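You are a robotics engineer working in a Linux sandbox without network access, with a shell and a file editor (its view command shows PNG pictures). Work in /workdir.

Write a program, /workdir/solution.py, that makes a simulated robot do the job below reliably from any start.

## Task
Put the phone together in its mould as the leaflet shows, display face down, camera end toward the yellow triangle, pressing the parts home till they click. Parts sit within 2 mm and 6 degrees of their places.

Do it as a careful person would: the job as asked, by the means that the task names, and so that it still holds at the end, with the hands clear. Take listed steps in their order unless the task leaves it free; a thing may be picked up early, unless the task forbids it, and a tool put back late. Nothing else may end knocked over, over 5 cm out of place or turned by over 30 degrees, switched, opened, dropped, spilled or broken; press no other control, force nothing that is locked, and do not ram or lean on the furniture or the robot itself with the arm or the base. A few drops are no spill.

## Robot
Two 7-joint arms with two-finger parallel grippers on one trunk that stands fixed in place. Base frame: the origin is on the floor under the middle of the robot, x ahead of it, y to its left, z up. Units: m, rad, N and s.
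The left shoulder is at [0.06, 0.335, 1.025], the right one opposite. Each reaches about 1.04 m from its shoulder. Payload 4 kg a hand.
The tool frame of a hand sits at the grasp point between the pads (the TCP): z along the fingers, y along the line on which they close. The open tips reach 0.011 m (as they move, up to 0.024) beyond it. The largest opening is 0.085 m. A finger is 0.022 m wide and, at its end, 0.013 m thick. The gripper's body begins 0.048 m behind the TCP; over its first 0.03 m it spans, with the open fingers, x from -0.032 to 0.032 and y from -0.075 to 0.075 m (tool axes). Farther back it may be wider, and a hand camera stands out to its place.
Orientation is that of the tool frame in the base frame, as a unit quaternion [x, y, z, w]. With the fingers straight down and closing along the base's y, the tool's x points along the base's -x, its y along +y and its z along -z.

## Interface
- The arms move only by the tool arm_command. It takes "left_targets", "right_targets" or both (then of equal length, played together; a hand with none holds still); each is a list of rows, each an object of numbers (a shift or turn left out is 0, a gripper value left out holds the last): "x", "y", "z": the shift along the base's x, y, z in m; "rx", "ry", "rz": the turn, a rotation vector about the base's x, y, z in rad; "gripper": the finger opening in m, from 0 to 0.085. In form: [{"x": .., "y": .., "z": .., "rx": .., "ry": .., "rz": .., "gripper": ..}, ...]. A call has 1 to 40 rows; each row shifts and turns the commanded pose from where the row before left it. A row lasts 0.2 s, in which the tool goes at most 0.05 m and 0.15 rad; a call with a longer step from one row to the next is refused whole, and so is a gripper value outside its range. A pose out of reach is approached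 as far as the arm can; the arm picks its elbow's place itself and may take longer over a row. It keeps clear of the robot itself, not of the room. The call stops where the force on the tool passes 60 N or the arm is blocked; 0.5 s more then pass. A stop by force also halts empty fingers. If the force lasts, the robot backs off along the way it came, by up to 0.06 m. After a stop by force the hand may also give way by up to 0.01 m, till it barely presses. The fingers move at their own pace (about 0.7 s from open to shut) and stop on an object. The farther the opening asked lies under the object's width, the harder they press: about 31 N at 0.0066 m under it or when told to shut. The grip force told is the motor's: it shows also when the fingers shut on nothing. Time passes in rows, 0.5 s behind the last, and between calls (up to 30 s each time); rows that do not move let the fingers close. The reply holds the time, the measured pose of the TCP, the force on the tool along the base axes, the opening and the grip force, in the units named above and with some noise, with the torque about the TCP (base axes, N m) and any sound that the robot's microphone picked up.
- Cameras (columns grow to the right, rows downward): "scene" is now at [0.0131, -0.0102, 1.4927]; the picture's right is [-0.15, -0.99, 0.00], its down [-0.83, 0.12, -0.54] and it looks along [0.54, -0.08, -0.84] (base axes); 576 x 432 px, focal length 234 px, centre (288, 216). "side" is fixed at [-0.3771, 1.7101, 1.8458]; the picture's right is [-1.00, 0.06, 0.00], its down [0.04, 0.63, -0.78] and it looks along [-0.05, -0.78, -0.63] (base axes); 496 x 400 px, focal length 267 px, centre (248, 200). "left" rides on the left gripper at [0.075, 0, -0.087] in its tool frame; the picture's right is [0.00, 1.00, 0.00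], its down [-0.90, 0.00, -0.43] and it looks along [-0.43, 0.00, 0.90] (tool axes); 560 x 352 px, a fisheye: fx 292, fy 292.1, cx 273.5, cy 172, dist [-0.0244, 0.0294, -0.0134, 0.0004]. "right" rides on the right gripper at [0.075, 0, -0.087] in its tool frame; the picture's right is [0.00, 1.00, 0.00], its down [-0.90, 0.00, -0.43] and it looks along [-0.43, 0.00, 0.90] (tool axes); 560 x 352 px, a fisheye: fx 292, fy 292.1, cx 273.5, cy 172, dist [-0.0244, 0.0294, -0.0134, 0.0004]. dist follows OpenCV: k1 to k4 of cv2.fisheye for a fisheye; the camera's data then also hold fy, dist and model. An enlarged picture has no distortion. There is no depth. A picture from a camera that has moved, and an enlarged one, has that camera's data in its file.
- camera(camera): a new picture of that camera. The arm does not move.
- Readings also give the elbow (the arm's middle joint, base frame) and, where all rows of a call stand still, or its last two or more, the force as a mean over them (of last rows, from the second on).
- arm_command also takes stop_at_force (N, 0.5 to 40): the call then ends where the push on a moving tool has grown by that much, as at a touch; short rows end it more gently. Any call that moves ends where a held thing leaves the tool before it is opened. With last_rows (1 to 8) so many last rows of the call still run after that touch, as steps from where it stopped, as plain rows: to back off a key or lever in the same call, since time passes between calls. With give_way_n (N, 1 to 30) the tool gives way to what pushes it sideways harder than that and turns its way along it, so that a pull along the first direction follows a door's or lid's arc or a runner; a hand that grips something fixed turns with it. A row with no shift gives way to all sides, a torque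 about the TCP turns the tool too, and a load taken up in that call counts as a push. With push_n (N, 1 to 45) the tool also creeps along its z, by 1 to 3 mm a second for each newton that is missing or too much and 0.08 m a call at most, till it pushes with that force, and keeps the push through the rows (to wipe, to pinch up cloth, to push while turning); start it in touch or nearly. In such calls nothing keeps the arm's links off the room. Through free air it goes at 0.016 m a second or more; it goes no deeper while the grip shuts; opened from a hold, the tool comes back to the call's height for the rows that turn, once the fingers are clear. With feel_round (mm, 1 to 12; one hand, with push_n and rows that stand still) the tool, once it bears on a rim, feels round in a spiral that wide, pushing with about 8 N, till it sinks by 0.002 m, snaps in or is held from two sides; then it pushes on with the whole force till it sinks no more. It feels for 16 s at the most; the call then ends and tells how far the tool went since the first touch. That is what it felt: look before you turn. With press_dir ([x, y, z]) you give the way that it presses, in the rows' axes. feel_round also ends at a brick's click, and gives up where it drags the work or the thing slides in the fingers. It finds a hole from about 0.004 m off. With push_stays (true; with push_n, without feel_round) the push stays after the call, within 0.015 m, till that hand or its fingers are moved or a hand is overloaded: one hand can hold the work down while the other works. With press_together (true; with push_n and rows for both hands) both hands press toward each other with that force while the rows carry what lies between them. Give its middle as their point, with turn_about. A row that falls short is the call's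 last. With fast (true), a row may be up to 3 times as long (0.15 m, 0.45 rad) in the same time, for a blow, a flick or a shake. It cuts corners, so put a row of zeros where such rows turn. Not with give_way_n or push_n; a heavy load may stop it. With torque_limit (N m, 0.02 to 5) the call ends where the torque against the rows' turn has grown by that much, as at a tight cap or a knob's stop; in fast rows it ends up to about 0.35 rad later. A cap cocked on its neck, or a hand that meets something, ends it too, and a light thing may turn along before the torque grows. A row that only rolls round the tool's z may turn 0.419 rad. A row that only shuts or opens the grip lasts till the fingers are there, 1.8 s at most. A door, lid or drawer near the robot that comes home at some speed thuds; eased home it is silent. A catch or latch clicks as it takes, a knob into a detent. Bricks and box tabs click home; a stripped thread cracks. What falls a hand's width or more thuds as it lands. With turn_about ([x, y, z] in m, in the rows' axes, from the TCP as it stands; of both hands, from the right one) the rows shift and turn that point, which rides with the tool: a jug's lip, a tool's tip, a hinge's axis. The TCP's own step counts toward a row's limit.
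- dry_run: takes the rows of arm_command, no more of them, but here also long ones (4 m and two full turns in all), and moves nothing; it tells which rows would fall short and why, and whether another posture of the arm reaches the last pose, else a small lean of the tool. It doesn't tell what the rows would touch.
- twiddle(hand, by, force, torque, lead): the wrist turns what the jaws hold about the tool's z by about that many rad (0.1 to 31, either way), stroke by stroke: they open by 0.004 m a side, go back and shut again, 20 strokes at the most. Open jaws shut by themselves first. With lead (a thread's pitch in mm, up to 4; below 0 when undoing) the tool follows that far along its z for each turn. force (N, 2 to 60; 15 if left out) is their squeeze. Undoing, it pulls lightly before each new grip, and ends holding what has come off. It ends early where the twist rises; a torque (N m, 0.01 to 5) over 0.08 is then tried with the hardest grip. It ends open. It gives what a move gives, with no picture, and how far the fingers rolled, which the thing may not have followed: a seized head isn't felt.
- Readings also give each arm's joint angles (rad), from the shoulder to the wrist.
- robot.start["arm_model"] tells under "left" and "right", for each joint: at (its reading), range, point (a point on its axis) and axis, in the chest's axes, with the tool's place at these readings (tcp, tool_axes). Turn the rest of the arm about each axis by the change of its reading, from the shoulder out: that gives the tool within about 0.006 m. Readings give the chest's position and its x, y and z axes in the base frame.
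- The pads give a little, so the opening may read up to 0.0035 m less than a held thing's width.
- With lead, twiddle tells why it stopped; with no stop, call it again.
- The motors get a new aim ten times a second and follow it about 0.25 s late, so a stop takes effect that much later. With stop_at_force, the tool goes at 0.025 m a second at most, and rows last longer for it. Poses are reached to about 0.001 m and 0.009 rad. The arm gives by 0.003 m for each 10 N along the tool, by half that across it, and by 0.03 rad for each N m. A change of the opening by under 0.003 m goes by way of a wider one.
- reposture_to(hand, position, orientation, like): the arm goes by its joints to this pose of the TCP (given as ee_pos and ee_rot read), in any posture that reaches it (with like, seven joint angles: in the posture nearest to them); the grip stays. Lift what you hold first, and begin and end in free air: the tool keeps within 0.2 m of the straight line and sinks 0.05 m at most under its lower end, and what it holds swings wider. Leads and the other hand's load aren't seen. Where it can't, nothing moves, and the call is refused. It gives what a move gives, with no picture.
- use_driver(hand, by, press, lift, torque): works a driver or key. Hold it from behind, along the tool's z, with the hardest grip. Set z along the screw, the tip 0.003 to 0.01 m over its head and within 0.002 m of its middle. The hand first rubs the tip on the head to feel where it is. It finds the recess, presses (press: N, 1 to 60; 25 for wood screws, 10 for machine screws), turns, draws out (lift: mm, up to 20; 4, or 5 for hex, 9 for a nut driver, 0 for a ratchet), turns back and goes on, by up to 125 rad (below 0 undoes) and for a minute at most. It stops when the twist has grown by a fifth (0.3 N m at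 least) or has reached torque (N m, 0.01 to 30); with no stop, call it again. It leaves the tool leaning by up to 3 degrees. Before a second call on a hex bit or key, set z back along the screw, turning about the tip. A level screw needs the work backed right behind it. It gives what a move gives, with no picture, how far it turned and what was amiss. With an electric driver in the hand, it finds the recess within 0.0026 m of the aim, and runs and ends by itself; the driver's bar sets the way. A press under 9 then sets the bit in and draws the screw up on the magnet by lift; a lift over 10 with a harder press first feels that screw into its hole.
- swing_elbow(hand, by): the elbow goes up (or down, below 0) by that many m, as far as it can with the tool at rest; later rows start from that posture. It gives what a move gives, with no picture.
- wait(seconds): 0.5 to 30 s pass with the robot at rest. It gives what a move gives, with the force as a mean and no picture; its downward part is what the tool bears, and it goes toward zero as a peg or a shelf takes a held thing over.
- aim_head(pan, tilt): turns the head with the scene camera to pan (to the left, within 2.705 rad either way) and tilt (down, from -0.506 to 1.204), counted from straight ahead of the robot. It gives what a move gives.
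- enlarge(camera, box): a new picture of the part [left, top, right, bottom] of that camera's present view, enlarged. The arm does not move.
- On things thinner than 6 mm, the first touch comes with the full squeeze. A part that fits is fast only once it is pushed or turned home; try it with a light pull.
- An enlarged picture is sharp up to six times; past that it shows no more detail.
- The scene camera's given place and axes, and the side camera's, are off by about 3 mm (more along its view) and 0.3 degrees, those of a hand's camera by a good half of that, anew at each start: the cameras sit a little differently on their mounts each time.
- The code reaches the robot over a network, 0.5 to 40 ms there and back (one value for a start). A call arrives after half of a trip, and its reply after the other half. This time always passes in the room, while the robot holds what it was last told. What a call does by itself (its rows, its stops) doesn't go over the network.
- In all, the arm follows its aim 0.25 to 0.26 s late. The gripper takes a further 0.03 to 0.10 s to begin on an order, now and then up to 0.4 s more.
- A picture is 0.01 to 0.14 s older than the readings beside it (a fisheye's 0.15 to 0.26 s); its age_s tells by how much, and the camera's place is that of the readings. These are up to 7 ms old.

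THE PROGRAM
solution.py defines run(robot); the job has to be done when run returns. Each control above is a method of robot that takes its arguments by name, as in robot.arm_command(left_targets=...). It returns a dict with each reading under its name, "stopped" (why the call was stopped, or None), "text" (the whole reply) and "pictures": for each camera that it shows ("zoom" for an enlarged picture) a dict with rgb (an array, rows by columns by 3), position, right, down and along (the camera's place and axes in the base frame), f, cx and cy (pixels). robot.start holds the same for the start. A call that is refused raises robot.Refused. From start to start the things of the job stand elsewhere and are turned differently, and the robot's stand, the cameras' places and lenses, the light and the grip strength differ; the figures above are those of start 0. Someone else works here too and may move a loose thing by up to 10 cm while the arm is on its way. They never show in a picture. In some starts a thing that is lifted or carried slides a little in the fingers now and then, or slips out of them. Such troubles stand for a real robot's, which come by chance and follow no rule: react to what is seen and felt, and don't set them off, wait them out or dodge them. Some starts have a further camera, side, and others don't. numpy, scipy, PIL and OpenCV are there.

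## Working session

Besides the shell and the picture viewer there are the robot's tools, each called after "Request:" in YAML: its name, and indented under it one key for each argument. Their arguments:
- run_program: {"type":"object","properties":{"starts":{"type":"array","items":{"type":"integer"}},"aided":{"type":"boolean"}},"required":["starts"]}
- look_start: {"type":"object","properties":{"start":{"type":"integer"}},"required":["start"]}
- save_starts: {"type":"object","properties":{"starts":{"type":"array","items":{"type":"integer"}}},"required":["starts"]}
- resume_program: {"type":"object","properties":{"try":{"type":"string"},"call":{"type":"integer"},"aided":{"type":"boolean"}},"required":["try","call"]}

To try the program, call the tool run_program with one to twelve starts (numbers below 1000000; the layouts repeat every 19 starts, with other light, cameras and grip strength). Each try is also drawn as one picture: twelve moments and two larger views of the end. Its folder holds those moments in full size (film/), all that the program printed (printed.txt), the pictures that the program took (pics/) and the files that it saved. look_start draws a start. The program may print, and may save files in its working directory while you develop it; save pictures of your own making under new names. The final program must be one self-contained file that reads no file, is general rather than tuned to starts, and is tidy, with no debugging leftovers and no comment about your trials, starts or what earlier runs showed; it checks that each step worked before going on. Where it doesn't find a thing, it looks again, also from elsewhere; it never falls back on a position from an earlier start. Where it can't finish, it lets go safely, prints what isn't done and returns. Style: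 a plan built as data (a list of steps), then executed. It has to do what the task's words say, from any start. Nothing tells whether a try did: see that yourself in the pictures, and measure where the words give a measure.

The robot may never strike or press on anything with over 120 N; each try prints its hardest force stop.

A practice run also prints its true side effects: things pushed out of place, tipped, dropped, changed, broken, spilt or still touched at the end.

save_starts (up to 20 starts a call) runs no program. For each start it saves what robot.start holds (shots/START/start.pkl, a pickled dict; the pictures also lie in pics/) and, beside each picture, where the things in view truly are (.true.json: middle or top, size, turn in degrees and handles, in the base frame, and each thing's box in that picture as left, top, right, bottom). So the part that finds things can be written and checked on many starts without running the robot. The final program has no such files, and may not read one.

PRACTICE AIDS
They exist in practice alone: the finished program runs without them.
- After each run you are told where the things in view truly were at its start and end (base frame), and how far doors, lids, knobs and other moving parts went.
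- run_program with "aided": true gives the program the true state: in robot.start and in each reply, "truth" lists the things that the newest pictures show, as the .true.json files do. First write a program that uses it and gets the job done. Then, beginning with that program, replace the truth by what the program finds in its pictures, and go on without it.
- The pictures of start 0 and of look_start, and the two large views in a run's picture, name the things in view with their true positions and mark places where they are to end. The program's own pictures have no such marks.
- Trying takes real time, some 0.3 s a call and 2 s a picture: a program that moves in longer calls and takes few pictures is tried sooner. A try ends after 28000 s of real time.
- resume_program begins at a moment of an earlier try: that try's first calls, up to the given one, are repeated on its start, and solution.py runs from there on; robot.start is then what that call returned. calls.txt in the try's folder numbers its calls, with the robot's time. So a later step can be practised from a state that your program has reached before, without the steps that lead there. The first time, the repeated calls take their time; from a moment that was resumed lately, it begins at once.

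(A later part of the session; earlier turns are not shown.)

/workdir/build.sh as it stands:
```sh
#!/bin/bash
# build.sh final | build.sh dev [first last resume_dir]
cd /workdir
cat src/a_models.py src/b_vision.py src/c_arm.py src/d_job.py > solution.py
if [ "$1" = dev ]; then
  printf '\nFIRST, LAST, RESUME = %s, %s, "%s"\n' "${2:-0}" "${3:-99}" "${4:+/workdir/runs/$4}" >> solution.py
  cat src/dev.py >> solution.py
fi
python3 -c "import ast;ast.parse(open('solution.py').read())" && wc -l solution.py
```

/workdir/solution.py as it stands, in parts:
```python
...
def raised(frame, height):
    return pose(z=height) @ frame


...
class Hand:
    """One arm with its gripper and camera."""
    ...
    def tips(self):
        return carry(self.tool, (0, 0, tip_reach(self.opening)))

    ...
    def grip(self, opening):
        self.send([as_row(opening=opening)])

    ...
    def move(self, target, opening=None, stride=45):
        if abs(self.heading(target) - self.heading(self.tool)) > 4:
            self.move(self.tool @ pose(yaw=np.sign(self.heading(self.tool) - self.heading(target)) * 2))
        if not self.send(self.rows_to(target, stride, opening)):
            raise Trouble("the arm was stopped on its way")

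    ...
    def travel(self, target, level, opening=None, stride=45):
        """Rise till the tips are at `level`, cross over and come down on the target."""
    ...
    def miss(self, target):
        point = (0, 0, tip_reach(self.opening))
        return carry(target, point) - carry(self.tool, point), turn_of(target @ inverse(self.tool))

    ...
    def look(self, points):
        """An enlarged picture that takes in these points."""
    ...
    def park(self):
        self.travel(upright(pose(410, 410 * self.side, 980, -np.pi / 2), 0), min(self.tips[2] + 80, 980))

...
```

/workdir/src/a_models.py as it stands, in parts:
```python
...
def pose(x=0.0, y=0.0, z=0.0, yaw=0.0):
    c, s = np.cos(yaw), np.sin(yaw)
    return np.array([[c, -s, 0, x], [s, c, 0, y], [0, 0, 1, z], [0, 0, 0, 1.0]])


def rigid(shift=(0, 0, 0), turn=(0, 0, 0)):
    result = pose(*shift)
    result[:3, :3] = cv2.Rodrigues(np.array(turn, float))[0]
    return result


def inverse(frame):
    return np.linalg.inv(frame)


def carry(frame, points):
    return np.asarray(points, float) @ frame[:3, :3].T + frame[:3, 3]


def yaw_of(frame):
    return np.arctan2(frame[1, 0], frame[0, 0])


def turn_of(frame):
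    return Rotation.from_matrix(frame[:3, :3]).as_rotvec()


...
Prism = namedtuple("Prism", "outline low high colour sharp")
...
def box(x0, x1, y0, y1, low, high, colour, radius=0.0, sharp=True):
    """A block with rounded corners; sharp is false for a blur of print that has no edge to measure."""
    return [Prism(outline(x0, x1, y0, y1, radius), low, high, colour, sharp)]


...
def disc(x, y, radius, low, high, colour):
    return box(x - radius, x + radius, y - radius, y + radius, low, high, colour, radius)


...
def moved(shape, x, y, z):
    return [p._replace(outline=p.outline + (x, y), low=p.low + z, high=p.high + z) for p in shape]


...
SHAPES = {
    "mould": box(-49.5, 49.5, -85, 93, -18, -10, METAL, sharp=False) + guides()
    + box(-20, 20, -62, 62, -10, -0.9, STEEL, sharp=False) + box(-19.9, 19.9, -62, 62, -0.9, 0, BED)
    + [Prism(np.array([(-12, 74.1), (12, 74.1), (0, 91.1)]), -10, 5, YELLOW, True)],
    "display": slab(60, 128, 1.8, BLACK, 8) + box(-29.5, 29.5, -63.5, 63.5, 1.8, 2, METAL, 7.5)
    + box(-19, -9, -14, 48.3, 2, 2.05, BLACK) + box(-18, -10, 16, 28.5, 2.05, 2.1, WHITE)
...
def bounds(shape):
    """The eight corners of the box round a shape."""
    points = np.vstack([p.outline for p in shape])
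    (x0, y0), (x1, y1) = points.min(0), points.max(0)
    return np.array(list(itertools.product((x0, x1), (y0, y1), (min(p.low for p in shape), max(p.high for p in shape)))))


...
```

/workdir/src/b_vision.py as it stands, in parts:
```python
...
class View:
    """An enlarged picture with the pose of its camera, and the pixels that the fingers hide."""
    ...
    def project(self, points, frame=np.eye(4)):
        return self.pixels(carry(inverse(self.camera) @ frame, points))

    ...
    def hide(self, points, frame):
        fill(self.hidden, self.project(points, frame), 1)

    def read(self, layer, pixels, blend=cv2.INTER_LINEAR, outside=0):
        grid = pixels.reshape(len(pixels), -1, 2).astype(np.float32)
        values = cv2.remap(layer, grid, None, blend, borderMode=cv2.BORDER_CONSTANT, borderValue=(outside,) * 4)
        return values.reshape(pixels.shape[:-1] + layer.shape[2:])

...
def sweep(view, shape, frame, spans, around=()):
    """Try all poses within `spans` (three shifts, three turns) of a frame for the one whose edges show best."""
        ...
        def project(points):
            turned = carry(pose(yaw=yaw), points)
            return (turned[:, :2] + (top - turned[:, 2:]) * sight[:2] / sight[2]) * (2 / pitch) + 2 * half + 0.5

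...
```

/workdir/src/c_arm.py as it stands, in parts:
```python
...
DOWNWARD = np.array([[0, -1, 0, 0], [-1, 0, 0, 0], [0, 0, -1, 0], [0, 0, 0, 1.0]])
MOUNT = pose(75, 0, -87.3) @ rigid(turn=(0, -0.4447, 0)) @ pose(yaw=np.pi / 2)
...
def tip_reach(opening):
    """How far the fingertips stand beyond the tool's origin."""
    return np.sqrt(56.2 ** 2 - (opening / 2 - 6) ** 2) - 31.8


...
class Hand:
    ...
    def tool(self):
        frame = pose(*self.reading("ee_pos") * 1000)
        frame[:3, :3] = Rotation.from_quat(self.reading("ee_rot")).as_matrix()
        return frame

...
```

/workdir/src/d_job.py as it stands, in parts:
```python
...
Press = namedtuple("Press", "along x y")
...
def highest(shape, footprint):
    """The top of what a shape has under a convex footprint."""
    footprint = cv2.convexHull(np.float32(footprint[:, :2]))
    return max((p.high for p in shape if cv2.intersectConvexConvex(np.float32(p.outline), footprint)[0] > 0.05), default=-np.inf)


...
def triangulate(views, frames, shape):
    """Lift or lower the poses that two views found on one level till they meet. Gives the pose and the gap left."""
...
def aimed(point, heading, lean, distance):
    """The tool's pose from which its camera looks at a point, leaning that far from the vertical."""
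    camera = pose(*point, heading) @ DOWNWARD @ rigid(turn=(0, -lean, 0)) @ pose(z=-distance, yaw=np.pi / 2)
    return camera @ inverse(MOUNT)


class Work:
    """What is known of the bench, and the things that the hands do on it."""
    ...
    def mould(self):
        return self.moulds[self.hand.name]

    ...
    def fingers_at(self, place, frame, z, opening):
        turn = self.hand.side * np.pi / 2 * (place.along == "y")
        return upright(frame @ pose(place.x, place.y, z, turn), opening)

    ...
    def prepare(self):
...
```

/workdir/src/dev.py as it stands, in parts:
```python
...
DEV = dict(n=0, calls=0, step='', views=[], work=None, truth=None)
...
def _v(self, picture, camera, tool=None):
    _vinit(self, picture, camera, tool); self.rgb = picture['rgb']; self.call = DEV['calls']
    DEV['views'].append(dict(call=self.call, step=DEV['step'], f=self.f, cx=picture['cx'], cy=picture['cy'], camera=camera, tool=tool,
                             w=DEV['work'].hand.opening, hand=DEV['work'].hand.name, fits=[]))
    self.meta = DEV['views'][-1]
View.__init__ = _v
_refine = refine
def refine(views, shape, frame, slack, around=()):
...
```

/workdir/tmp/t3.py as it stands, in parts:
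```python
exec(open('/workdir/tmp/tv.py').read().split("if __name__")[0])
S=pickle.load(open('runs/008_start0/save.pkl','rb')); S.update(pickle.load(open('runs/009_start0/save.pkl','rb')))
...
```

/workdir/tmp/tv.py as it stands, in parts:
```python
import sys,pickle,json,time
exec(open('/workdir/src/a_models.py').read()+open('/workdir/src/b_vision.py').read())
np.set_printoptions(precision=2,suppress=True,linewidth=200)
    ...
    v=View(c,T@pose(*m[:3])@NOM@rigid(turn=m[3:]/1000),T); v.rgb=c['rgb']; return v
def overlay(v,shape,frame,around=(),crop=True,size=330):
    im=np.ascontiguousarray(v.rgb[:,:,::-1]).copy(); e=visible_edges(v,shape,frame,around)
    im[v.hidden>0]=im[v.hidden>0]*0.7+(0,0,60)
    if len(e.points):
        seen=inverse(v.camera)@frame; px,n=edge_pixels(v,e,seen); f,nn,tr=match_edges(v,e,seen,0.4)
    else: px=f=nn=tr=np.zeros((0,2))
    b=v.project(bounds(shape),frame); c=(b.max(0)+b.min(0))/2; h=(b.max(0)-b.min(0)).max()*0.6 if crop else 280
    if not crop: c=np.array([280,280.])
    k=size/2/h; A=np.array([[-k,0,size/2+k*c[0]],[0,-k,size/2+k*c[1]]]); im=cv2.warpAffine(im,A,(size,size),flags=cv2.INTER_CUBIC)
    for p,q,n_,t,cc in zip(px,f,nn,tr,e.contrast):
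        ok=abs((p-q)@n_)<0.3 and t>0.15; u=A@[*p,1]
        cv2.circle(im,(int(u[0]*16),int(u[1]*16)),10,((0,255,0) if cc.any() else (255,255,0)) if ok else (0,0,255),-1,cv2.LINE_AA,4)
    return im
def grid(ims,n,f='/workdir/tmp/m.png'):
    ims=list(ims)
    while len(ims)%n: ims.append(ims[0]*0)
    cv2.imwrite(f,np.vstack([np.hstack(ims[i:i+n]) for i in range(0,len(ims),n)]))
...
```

```bash
cd /workdir
cat > tmp/lv.py <<'E'
import sys,pickle,glob,time
exec(''.join(open(f'/workdir/src/{n}.py').read() for n in ('a_models','b_vision','c_arm','d_job')))
np.set_printoptions(precision=2,suppress=True,linewidth=200)
_t=open('/workdir/tmp/tv.py').read(); exec(_t[_t.index('def overlay'):_t.index('ALIAS')])
def rundir(r): return glob.glob(f'/workdir/runs/{int(r):03d}_*')[0]
def views(r): return {m['call']:m for m in pickle.load(open(rundir(r)+'/views.pkl','rb'))}
def state(r,k): return pickle.load(open(rundir(r)+f'/state{k}.pkl','rb'))
def load(r,m,mount=None):
    rgb=cv2.imread(rundir(r)+f"/pics/{m['call']:03d}_zoom.png")[:,:,::-1]
    v=View(dict(rgb=rgb,f=m['f'],cx=m['cx'],cy=m['cy']),m['camera'] if mount is None else m['tool']@mount,m['tool']); v.rgb=rgb; v.meta=m
    if m['tool'] is not None:
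        for sign,(hw,near,far,back) in itertools.product((-1,1),((11,0,8,0),(12,0,18,8),(20,14,60,16))):
            v.hide(list(itertools.product((-hw,hw),sign*(m['w']/2+np.array([near,far])),tip_reach(m['w'])-np.array([back,back+42]))),m['tool'])
    return v
def ortho(v,frame,z,box,ppm,grid=True,gain=1):
    xs=np.arange(box[0],box[1],1/ppm); ys=np.arange(box[3],box[2],-1/ppm)
    P=np.stack(np.broadcast_arrays(xs[None],ys[:,None],z),-1); px=v.project(P,frame).astype(np.float32)
    im=cv2.remap(np.ascontiguousarray(v.rgb[:,:,::-1]),px,None,cv2.INTER_CUBIC); im=np.clip(im*float(gain),0,255).astype(np.uint8)
    if grid:
        for x in range(int(np.ceil(box[0])),int(box[1])+1):
            u=int(round((x-box[0])*ppm)); cv2.line(im,(u,0),(u,10 if x%5==0 else 4),(0,255,255))
            if x%5==0: cv2.putText(im,str(x),(u-8,22),0,0.4,(0,255,255))
        for y in range(int(np.ceil(box[2])),int(box[3])+1):
            u=int(round((box[3]-y)*ppm)); cv2.line(im,(0,u),(10 if y%5==0 else 4,u),(0,255,255))
            if y%5==0: cv2.putText(im,str(y),(12,u+4),0,0.4,(0,255,255))
    return im
E
ls runs/010_start0/pics | head -12; cat > tmp/t5.py <<'E'
exec(open('/workdir/tmp/lv.py').read())
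V=views(10); st=state(10,3); M=st['moulds']['right']; sh=SHAPES['selfie camera']
vs=[load(10,V[c]) for c in (295,324,390,423)]
for v in vs:
    f=sweep(v,sh,M@pose(15.3,56,3),(2.4,2.4,0,0,0,0)); F=refine([v],sh,f,(2,2,0,0,0,2)); print(v.meta['call'],(inverse(M)@F.pose)[:3,3],F.support)
F=refine([vs[1],vs[3]],sh,M@pose(15.7,56,3.8),(2,2,2,0,0,2)); print((inverse(M)@F.pose)[:3,3],F.support)
grid([ortho(v,M,z,(-12,34,42,68),20,gain=1.8) for v in (vs[1],vs[3]) for z in (3,5)],2)
E
python3 tmp/t5.py
```

```text
000_left.json
000_left.png
000_right.json
000_right.png
000_scene.json
000_scene.png
000_side.json
000_side.png
008_zoom.json
008_zoom.png
012_zoom.json
012_zoom.png[ WARN:0@0.842] global loadsave.cpp:275 findDecoder imread_('/workdir/runs/010_start0/pics/295_zoom.png'): can't open/read file: check file path/integrity
Traceback (most recent call last):
  File "/workdir/tmp/t5.py", line 3, in <module>
    vs=[load(10,V[c]) for c in (295,324,390,423)]
        ~~~~^^^^^^^^^
  File "<string>", line 9, in load
TypeError: 'NoneType' object is not subscriptable
```

View /workdir/tmp/m.png

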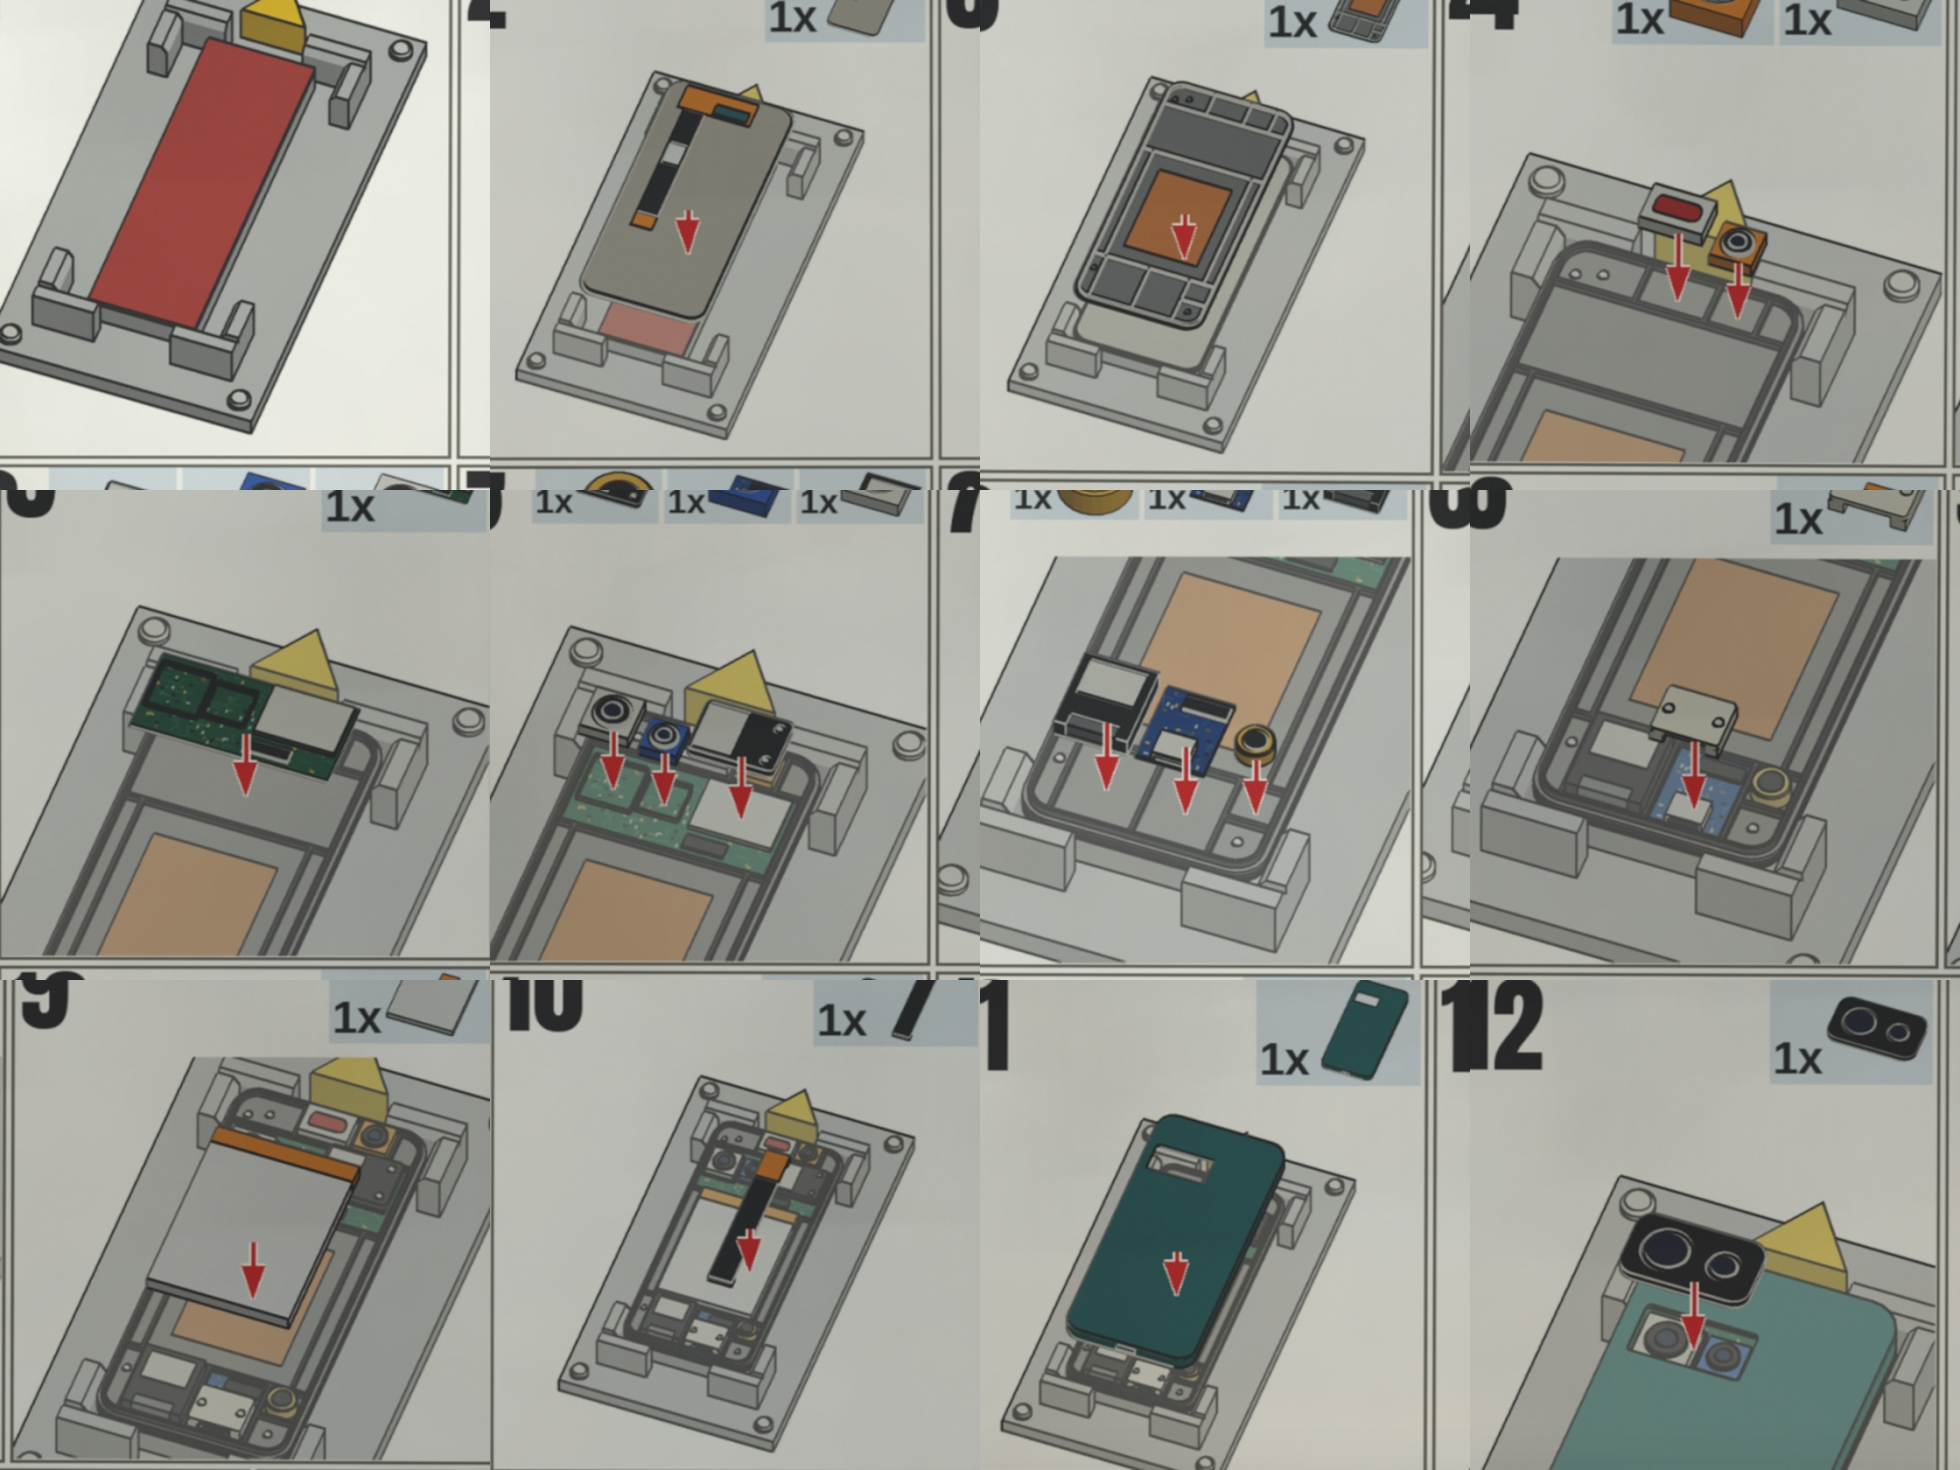

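```bash
cd /workdir && rm tmp/m.png; grep -n enlarge runs/010_start0/calls.txt | head -4; ls runs/010_start0/pics/*zoom.png | head -4; ls runs/010_start0/pics/*zoom.png | wc -l; grep -c enlarge runs/010_start0/calls.txt; ls runs/011_start0/pics | head -20; python3 -c "
import pickle
print([m['call'] for m in pickle.load(open('runs/010_start0/views.pkl','rb'))])"; ls runs/010_start0/pics/ | grep zoom.png | tr '\n' ' '
```

```text
6:6 24.2 s enlarge
9:9 35.7 s enlarge
19:19 52.0 s enlarge
22:22 56.8 s enlarge
runs/010_start0/pics/008_zoom.png
runs/010_start0/pics/012_zoom.png
runs/010_start0/pics/024_zoom.png
runs/010_start0/pics/028_zoom.png
46
46
080_zoom.json
080_zoom.png
[6, 9, 19, 22, 25, 28, 31, 34, 39, 49, 52, 55, 58, 61, 64, 69, 73, 86, 90, 111, 126, 149, 153, 157, 168, 172, 198, 211, 231, 236, 239, 252, 256, 281, 295, 324, 327, 330, 350, 354, 373, 378, 390, 423, 428, 432]
008_zoom.png 012_zoom.png 024_zoom.png 028_zoom.png 031_zoom.png 035_zoom.png 039_zoom.png 042_zoom.png 048_zoom.png 061_zoom.png 065_zoom.png 068_zoom.png 072_zoom.png 076_zoom.png 079_zoom.png 085_zoom.png 090_zoom.png 105_zoom.png 110_zoom.png 133_zoom.png 150_zoom.png 176_zoom.png 180_zoom.png 185_zoom.png 197_zoom.png 201_zoom.png 229_zoom.png 243_zoom.png 265_zoom.png 270_zoom.png 273_zoom.png 287_zoom.png 292_zoom.png 318_zoom.png 333_zoom.png 364_zoom.png 367_zoom.png 370_zoom.png 391_zoom.png 395_zoom.png 415_zoom.png 420_zoom.png 433_zoom.png 467_zoom.png 473_zoom.png 477_zoom.png 
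```

```bash
cd /workdir && python3 - <<'E'
import pickle,glob,shutil
V=pickle.load(open('runs/010_start0/views.pkl','rb')); F=sorted(glob.glob('runs/010_start0/pics/*zoom.png'))
for m,f in zip(V,F): shutil.copy(f,f"runs/010_start0/v{m['call']:04d}.png")
s=open('src/dev.py').read()
s=s.replace("    self.meta = DEV['views'][-1]\n","    self.meta = DEV['views'][-1]; cv2.imwrite(f'v{self.call:04d}.png', self.rgb[:, :, ::-1])\n")
open('src/dev.py','w').write(s)
s=open('tmp/lv.py').read()
s=s.replace("""f"/pics/{m['call']:03d}_zoom.png\"""","""f"/v{m['call']:04d}.png\"""")
open('tmp/lv.py','w').write(s)
E
python3 tmp/t5.py
```

```text
295 [15.76 56.56  3.  ] 0.9770642201834863
324 [15.8  56.38  3.  ] 0.9311926605504587
390 [16.51 54.96  3.  ] 0.908256880733945
423 [16.77 55.37  3.  ] 0.9403669724770642
[15.72 55.45  4.5 ] 0.9036697247706422
```

View /workdir/tmp/m.png

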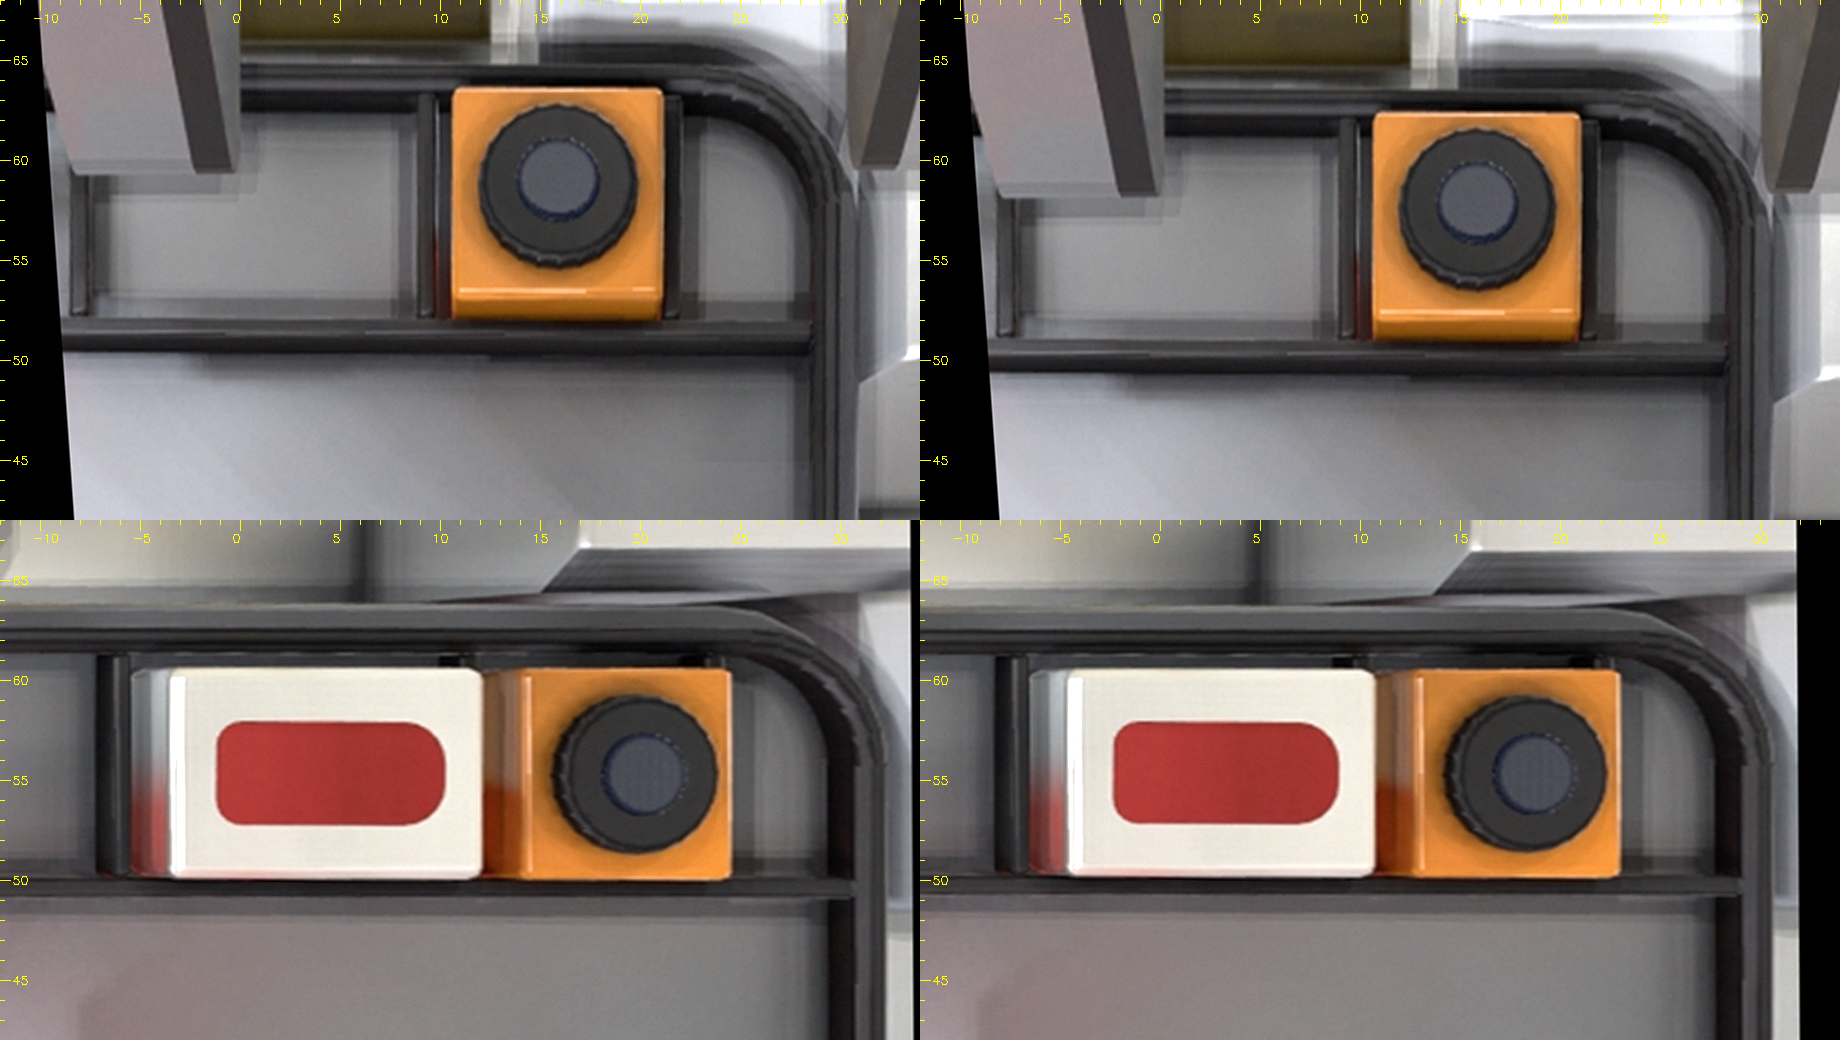

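```bash
cd /workdir && cat > tmp/t6.py <<'E'
exec(open('/workdir/tmp/lv.py').read())
V=views(10); st=state(10,3); M=pose(504.9,-15.1,757.92,-np.pi/2)
m12=MOUNT@rigid((2.26,0.63,0.97),np.array([-1.2,7.37,-0.83])/1000)
for tag,mt in (('run',st['mounts'][1]),('12',m12)):
    print(tag)
    for n,cs,T in (('selfie camera',(324,423),pose(15.3,56,3)),('selfie camera',(236,239),pose(207,-36.4,-5)),('earpiece',(327,330),pose(208,-85.4,-5)),('mould',(39,49,52,55,58),pose())):
        sh=SHAPES[n]; vs=[load(10,V[c],mt) for c in cs]; fr=[]
        for v in vs:
            f=sweep(v,sh,M@T,(2.4,2.4,0,0,0,1.4)); F=refine([v],sh,f,(2,2,0,0,0,2)); fr.append(F.pose); d=inverse(M)@F.pose
            print('  ',n,v.meta['call'],d[:3,3],'%.2f'%np.degrees(yaw_of(d)),'%.2f'%F.support, 'tool tilt',turn_of(inverse(DOWNWARD)@inverse(pose(yaw=yaw_of(v.tool@inverse(DOWNWARD))))@v.tool)*1000)
        f,g=triangulate(vs[-2:],fr[-2:],sh); print('   tri',(inverse(M)@f)[:3,3],g)
E
python3 tmp/t6.py; grep -h -A0 "middle frame\|back" shots/0/pics/000_scene.true.json | head; python3 -c "
import json
for t in json.load(open('shots/0/pics/000_scene.true.json'))['things']: print(t['name'],t['size'],t['foot_top_z'],t['centre'][2])"
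```

```text
run
   selfie camera 324 [15.48 56.57  3.  ] 1.61 0.94 tool tilt [-2.01  1.99 -0.  ]
   selfie camera 423 [16.45 55.57  3.  ] 0.37 0.94 tool tilt [ 1.43 -4.24 -0.  ]
   tri [15.35 55.58  4.51] 0.1632499272632268
   selfie camera 236 [207.38 -35.05  -5.  ] 1.85 0.97 tool tilt [-0.24  3.99 -0.  ]
   selfie camera 239 [207.18 -35.44  -5.  ] 1.83 0.95 tool tilt [ 6.03 -1.9  -0.01]
   tri [207.18 -35.32  -5.23] 0.4254307209244069
   earpiece 327 [209.22 -84.5   -5.  ] 1.78 0.83 tool tilt [-4.22 -4.27  0.01]
   earpiece 330 [208.39 -84.12  -5.  ] 1.67 1.00 tool tilt [ 0.  0. -0.]
   tri [208.77 -84.12  -5.67] 0.8510908478721207
   mould 39 [ 0.08  0.2  -0.  ] 0.31 0.90 tool tilt [ 2. -2. -0.]
   mould 49 [-0.16 -0.52  0.  ] 0.43 0.75 tool tilt [   3.9  -355.95   -0.7 ]
   mould 52 [-0.09 -0.1   0.  ] 0.32 0.81 tool tilt [-0.01 -8.49  0.  ]
   mould 55 [-0.02  0.24  0.  ] 0.38 0.72 tool tilt [   1.7  -306.81   -0.26]
   mould 58 [0.03 0.03 0.  ] 0.22 0.83 tool tilt [-3.81 -1.23  0.  ]
   tri [0.   0.07 0.11] 0.1984931465045331
12
   selfie camera 324 [15.42 56.32  3.  ] 1.01 0.94 tool tilt [-2.01  1.99 -0.  ]
   selfie camera 423 [16.19 55.54  3.  ] 0.01 0.89 tool tilt [ 1.43 -4.24 -0.  ]
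   tri [15.32 55.55  4.19] 0.11019086933359883
   selfie camera 236 [206.94 -35.5   -5.  ] 1.47 0.97 tool tilt [-0.24  3.99 -0.  ]
   selfie camera 239 [207.11 -35.65  -5.  ] 1.50 0.95 tool tilt [ 6.03 -1.9  -0.01]
   tri [207.11 -35.4   -5.48] 0.002429415747199492
   earpiece 327 [208.82 -84.04  -5.  ] 1.46 0.82 tool tilt [-4.22 -4.27  0.01]
   earpiece 330 [208.16 -84.07  -5.  ] 1.39 1.00 tool tilt [ 0.  0. -0.]
   tri [208.73 -84.08  -5.99] 0.4267669433807516
   mould 39 [ 0.08  0.19 -0.  ] 0.01 0.91 tool tilt [ 2. -2. -0.]
   mould 49 [-0.24 -0.47  0.  ] 0.16 0.75 tool tilt [   3.9  -355.95   -0.7 ]
   mould 52 [-0.13 -0.12 -0.  ] -0.00 0.74 tool tilt [-0.01 -8.49  0.  ]
   mould 55 [0.06 0.29 0.  ] -0.04 0.77 tool tilt [   1.7  -306.81   -0.26]
   mould 58 [0.04 0.03 0.  ] -0.08 0.85 tool tilt [-3.81 -1.23  0.  ]
   tri [-0.01  0.11  0.21] 0.18829422181605326
{"time_s": 0.0, "things": [{"name": "cleaned display", "centre": [0.438, 0.174, 0.754], "size": [0.06, 0.128, 0.002], "yaw": -89.0, "tilt": 0, "foot_top_z": [0.753, 0.755], "box": [211, 220, 228, 253]}, {"name": "earpiece", "centre": [0.421, -0.223, 0.755], "size": [0.015, 0.01, 0.004], "yaw": -89.0, "tilt": 0, "foot_top_z": [0.753, 0.757]}, {"name": "selfie camera", "centre": [0.469, -0.222, 0.755], "size": [0.01, 0.01, 0.005], "yaw": -89.0, "tilt": 0, "foot_top_z": [0.753, 0.758]}, {"name": "vibration motor", "centre": [0.517, -0.221, 0.755], "size": [0.009, 0.009, 0.004], "yaw": -89.0, "tilt": 0, "foot_top_z": [0.753, 0.757]}, {"name": "middle frame", "centre": [0.439, 0.084, 0.755], "size": [0.06, 0.128, 0.003], "yaw": -89.0, "tilt": 0, "foot_top_z": [0.753, 0.756], "box": [236, 216, 254, 249]}, {"name": "main board", "centre": [0.548, 0.175, 0.754], "size": [0.054, 0.025, 0.002], "yaw": -89.0, "tilt": 0, "foot_top_z":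 [0.753, 0.755], "box": [212, 207, 226, 214]}, {"name": "board cover", "centre": [0.549, 0.085, 0.754], "size": [0.023, 0.016, 0.003], "yaw": -89.0, "tilt": 0, "foot_top_z": [0.753, 0.756]}, {"name": "small battery", "centre": [0.622, 0.176, 0.755], "size": [0.044, 0.06, 0.005], "yaw": -89.0, "tilt": 0, "foot_top_z": [0.753, 0.757], "box": [213, 189, 225, 202]}, {"name": "link cable", "centre": [0.623, 0.086, 0.755], "size": [0.011, 0.075, 0.003], "yaw": -89.0, "tilt": 0, "foot_top_z": [0.753, 0.756], "box": [240, 185, 244, 200]}, {"name": "phone back", "centre": [0.463, -0.132, 0.756], "size": [0.06, 0.128, 0.007], "yaw": -89.0, "tilt": 0, "foot_top_z": [0.753, 0.76], "box": [292, 204, 314, 235]}, {"name": "charging board", "centre": [0.583, -0.116, 0.755], "size": [0.017, 0.022, 0.004], "yaw": -89.0, "tilt": 0, "foot_top_z": [0.753, 0.757]}, {"name": "main camera", "centre": [0.584, -0.174, 0.755], "size": [0.013, 0.013, 0.005], "yaw": -89.0, "tilt": 0, "foot_top_z": [0.753, 0.758]}, {"name": "wide camera", "centre": [0.585, -0.232, 0.755], "size": [0.01, 0.01, 0.004], "yaw": -89.0, "tilt": 0, "foot_top_z": [0.753, 0.757]}, {"name": "loudspeaker", "centre": [0.647, -0.115, 0.755], "size": [0.018, 0.022, 0.005], "yaw": -89.0, "tilt": 0, "foot_top_z": [0.753, 0.758]}, {"name": "port cover", "centre": [0.648, -0.173, 0.755], "size": [0.016, 0.013, 0.004], "yaw": -89.0, "tilt": 0, "foot_top_z": [0.753, 0.757]}, {"name": "lens cover", "centre": [0.649, -0.231, 0.754], "size": [0.031, 0.018, 0.003], "yaw": -89.0, "tilt": 0, "foot_top_z": [0.753, 0.756]}]}
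cleaned display [0.06, 0.128, 0.002] [0.753, 0.755] 0.754
earpiece [0.015, 0.01, 0.004] [0.753, 0.757] 0.755
selfie camera [0.01, 0.01, 0.005] [0.753, 0.758] 0.755
vibration motor [0.009, 0.009, 0.004] [0.753, 0.757] 0.755
middle frame [0.06, 0.128, 0.003] [0.753, 0.756] 0.755
main board [0.054, 0.025, 0.002] [0.753, 0.755] 0.754
board cover [0.023, 0.016, 0.003] [0.753, 0.756] 0.754
small battery [0.044, 0.06, 0.005] [0.753, 0.757] 0.755
link cable [0.011, 0.075, 0.003] [0.753, 0.756] 0.755
phone back [0.06, 0.128, 0.007] [0.753, 0.76] 0.756
charging board [0.017, 0.022, 0.004] [0.753, 0.757] 0.755
main camera [0.013, 0.013, 0.005] [0.753, 0.758] 0.755
wide camera [0.01, 0.01, 0.004] [0.753, 0.757] 0.755
loudspeaker [0.018, 0.022, 0.005] [0.753, 0.758] 0.755
port cover [0.016, 0.013, 0.004] [0.753, 0.757] 0.755
lens cover [0.031, 0.018, 0.003] [0.753, 0.756] 0.754
```

```bash
cd /workdir && python3 - <<'E'
s=open('src/d_job.py').read()
s=s.replace("""    return max((p.high for p in shape if cv2.intersectConvexConvex(np.float32(p.outline), footprint)[0] > 0.05), default=-np.inf)""",
"""    return max((p.high for p in shape if cv2.intersectConvexConvex(np.float32(p.outline), footprint)[0] > 0.05), default=-np.inf)""")
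open('src/d_job.py','w').write(s)
s=open('src/a_models.py').read()
s=s.replace("""    return box(x - radius, x + radius, y - radius, y + radius, low, high, colour, radius)
""","""    arc = np.linspace(0, 2 * np.pi, 24, endpoint=False)
    return [Prism(np.column_stack([x + radius * np.cos(arc), y + radius * np.sin(arc)]), low, high, colour, True)]
""")
open('src/a_models.py','w').write(s)
E
cat > tmp/e3.py <<'E'

def curve(w, tag, x, y, top, fmax, along='y'):
    h = w.hand; t = w.fingers_at(Press(along, x, y), w.mould, top, 0)
    h.travel(raised(t, 6), w.level, 0); h.grip(0); Hand._settle(h, raised(t, 2.6), 0.4, 0.02, force=2.5)
    line, rest, out = h.tool, h.load(), []
    for i in range(45):
        s, r = h.miss(line); n = h.snaps; f = h.load((*0.7 * s[:2], -0.5 if len(out) < 12 else -1.5), 0.5 * r) - rest
        out.append(f"{h.tips[2]-757.85:.1f}/{f:.0f}" + ('SNAP' if h.snaps > n else ''))
        if f > fmax: break
    print(f'P {tag}', ' '.join(out[:16])); print('P     ', ' '.join(out[16:]))
    h.move(raised(h.tool, 22), stride=4)
def sixdof(w, tag):
    h, sh, V = w.hand, SHAPES['middle frame'], []
    for heading, lean in ((0, 0.75), (1, 0.7), (1.9, 0.7)):
        h.travel(aimed(w.mould[:3, 3], yaw_of(w.mould) + heading * h.side * np.pi / 2, lean, 180), w.level + 10, 85)
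        V.append(h.look(carry(w.mould, bounds(sh) * 1.1)))
    f = w.mould @ pose(z=2.6)
    for _ in range(2): F = refine(V, sh, f, (1, 1, 1, 1, 1, 1), moved(SHAPES['mould'], 0, 0, -2)); f = F.pose
    d = inverse(w.mould) @ f; print('P', tag, d[:3, 3], np.degrees(turn_of(d)), F.support, [(t['name'], t['foot_top_z'], t['tilt']) for t in DEV['truth'] if t['name'] in ('middle frame', 'cleaned display')])
def _run(robot):
    w = Work(robot); w.prepare(); L, R = w.hands
    sixdof(w, 'after snap')
    curve(w, 'centre', 0, -7, 3, 8); curve(w, 'near', 0, -29, 3, 8); curve(w, 'far', 0, 37, 3, 8)
    sixdof(w, 'after light')
    curve(w, 'far', 0, 37, 3, 30); curve(w, 'rim far', 0, 60, 5, 25);  curve(w, 'rim near', 0, -60, 5, 25)
    sixdof(w, 'after hard')
    L.park()
E
./build.sh dev 2 4 010_start0; cat tmp/e3.py >> solution.py; echo "TAIL=40" >> solution.py
```

```text
1052 solution.py
```

Request:
resume_program:
  try: "010_start0"
  call: 231
  aided: true

```text
start 0: the program ran to its end; ended at 620 s after 219 calls; force stops 0; side effects: none; picture: runs/012_start0/film.png
truly, at the start (base frame, m): cleaned display middle [0.438, 0.174, 0.754], turned -89.0 degrees; earpiece middle [0.421, -0.223, 0.755], turned -89.0 degrees; selfie camera middle [0.469, -0.222, 0.755], turned -89.0 degrees; vibration motor middle [0.517, -0.221, 0.755], turned -89.0 degrees; middle frame middle [0.439, 0.084, 0.755], turned -89.0 degrees; main board middle [0.548, 0.175, 0.754], turned -89.0 degrees; board cover middle [0.549, 0.085, 0.754], turned -89.0 degrees; small battery middle [0.622, 0.176, 0.755], turned -89.0 degrees; link cable middle [0.623, 0.086, 0.755], turned -89.0 degrees; phone back middle [0.463, -0.132, 0.756], turned -89.0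 degrees; charging board middle [0.583, -0.116, 0.755], turned -89.0 degrees; main camera middle [0.584, -0.174, 0.755], turned -89.0 degrees; wide camera middle [0.585, -0.232, 0.755], turned -89.0 degrees; loudspeaker middle [0.647, -0.115, 0.755], turned -89.0 degrees; port cover middle [0.648, -0.173, 0.755], turned -89.0 degrees; lens cover middle [0.649, -0.231, 0.754], turned -89.0 degrees
truly, at the end (base frame, m): cleaned display middle [0.505, -0.015, 0.759], turned -90.0 degrees; earpiece middle [0.421, -0.223, 0.755], turned -89.0 degrees; selfie camera middle [0.469, -0.222, 0.755], turned -89.0 degrees; vibration motor middle [0.517, -0.221, 0.755], turned -89.0 degrees; middle frame middle [0.505, -0.015, 0.762], turned -90.0 degrees; main board middle [0.548, 0.175, 0.754], turned -89.0 degrees; board cover middle [0.549, 0.085, 0.754], turned -89.0 degrees; small battery middle [0.622, 0.176, 0.755], turned -89.0 degrees; link cable middle [0.623, 0.086, 0.755], turned -89.0 degrees; phone back middle [0.463, -0.132, 0.756], turned -89.0 degrees; charging board middle [0.583, -0.116, 0.755], turned -89.0 degrees; main camera middle [0.584, -0.174, 0.755], turned -89.0 degrees; wide camera middle [0.585, -0.232, 0.755], turned -89.0 degrees; loudspeaker middle [0.647, -0.115, 0.755], turned -89.0 degrees; port cover middle [0.648, -0.173, 0.755], turned -89.0 degrees; lens cover middle [0.649, -0.231, 0.754], turned -89.0 degrees
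P after snap [ 0.18 -0.16  3.27] [ 0.15 -0.05  0.03] 0.6921463972550514 [('cleaned display', [0.758, 0.76], 0), ('middle frame', [0.76, 0.764], 0)]
P centre 5.7/-0 4.7/1 4.6/0 3.7/1 3.7/1 3.7/-1 3.6/3 3.5/4 3.5/5 3.5/5 3.4/6 3.5/6 3.4/10
P      
P near 4.9/1 4.8/0 4.7/3 4.5/2 4.2/5 4.2/5 4.0/6 4.0/7 4.0/6 3.9/8
P      
P far 4.6/0 4.6/1 3.8/1 3.6/2 3.6/2 3.5/5 3.5/4 3.5/6 3.5/7 3.4/8 3.4/8 3.4/8 3.3/10
P      
P after light [0.05 0.37 3.27] [0.08 0.09 0.06] 0.5731428571428572 [('cleaned display', [0.758, 0.76], 0), ('middle frame', [0.76, 0.764], 0)]
P far 5.5/-1 4.5/1 4.6/0 3.7/0 3.5/2 3.2/3 3.2/2 3.2/4 3.4/4 3.4/4 3.4/7 3.4/6 3.2/9 3.2/11 3.1/11 3.2/15
P      3.1/18 3.1/20 3.1/21 3.0/22 3.0/24 3.0/26 3.0/30
P rim far 7.2/-1 6.2/-0 5.7/1 5.5/2 5.4/2 5.4/2 5.4/2 5.3/3 5.3/4 5.3/4 5.3/5 5.2/7 5.2/8 5.2/11 5.2/11 5.2/14
P      5.1/17 5.1/18 5.1/20 5.1/23 5.0/27
P rim near 7.6/-0 7.6/-1 6.6/-1 5.9/-1 5.8/-0 5.4/1 5.3/2 5.3/2 5.5/4 5.5/3 5.4/6 5.3/6 5.2/9 5.3/12 5.3/14 5.2/17
P      5.1/21 5.1/22 5.1/24 5.0/26
P after hard [0.14 0.22 3.21] [ 0.18 -0.04  0.04] 0.6567536454336147 [('cleaned display', [0.758, 0.76], 0), ('middle frame', [0.76, 0.764], 0)]
```

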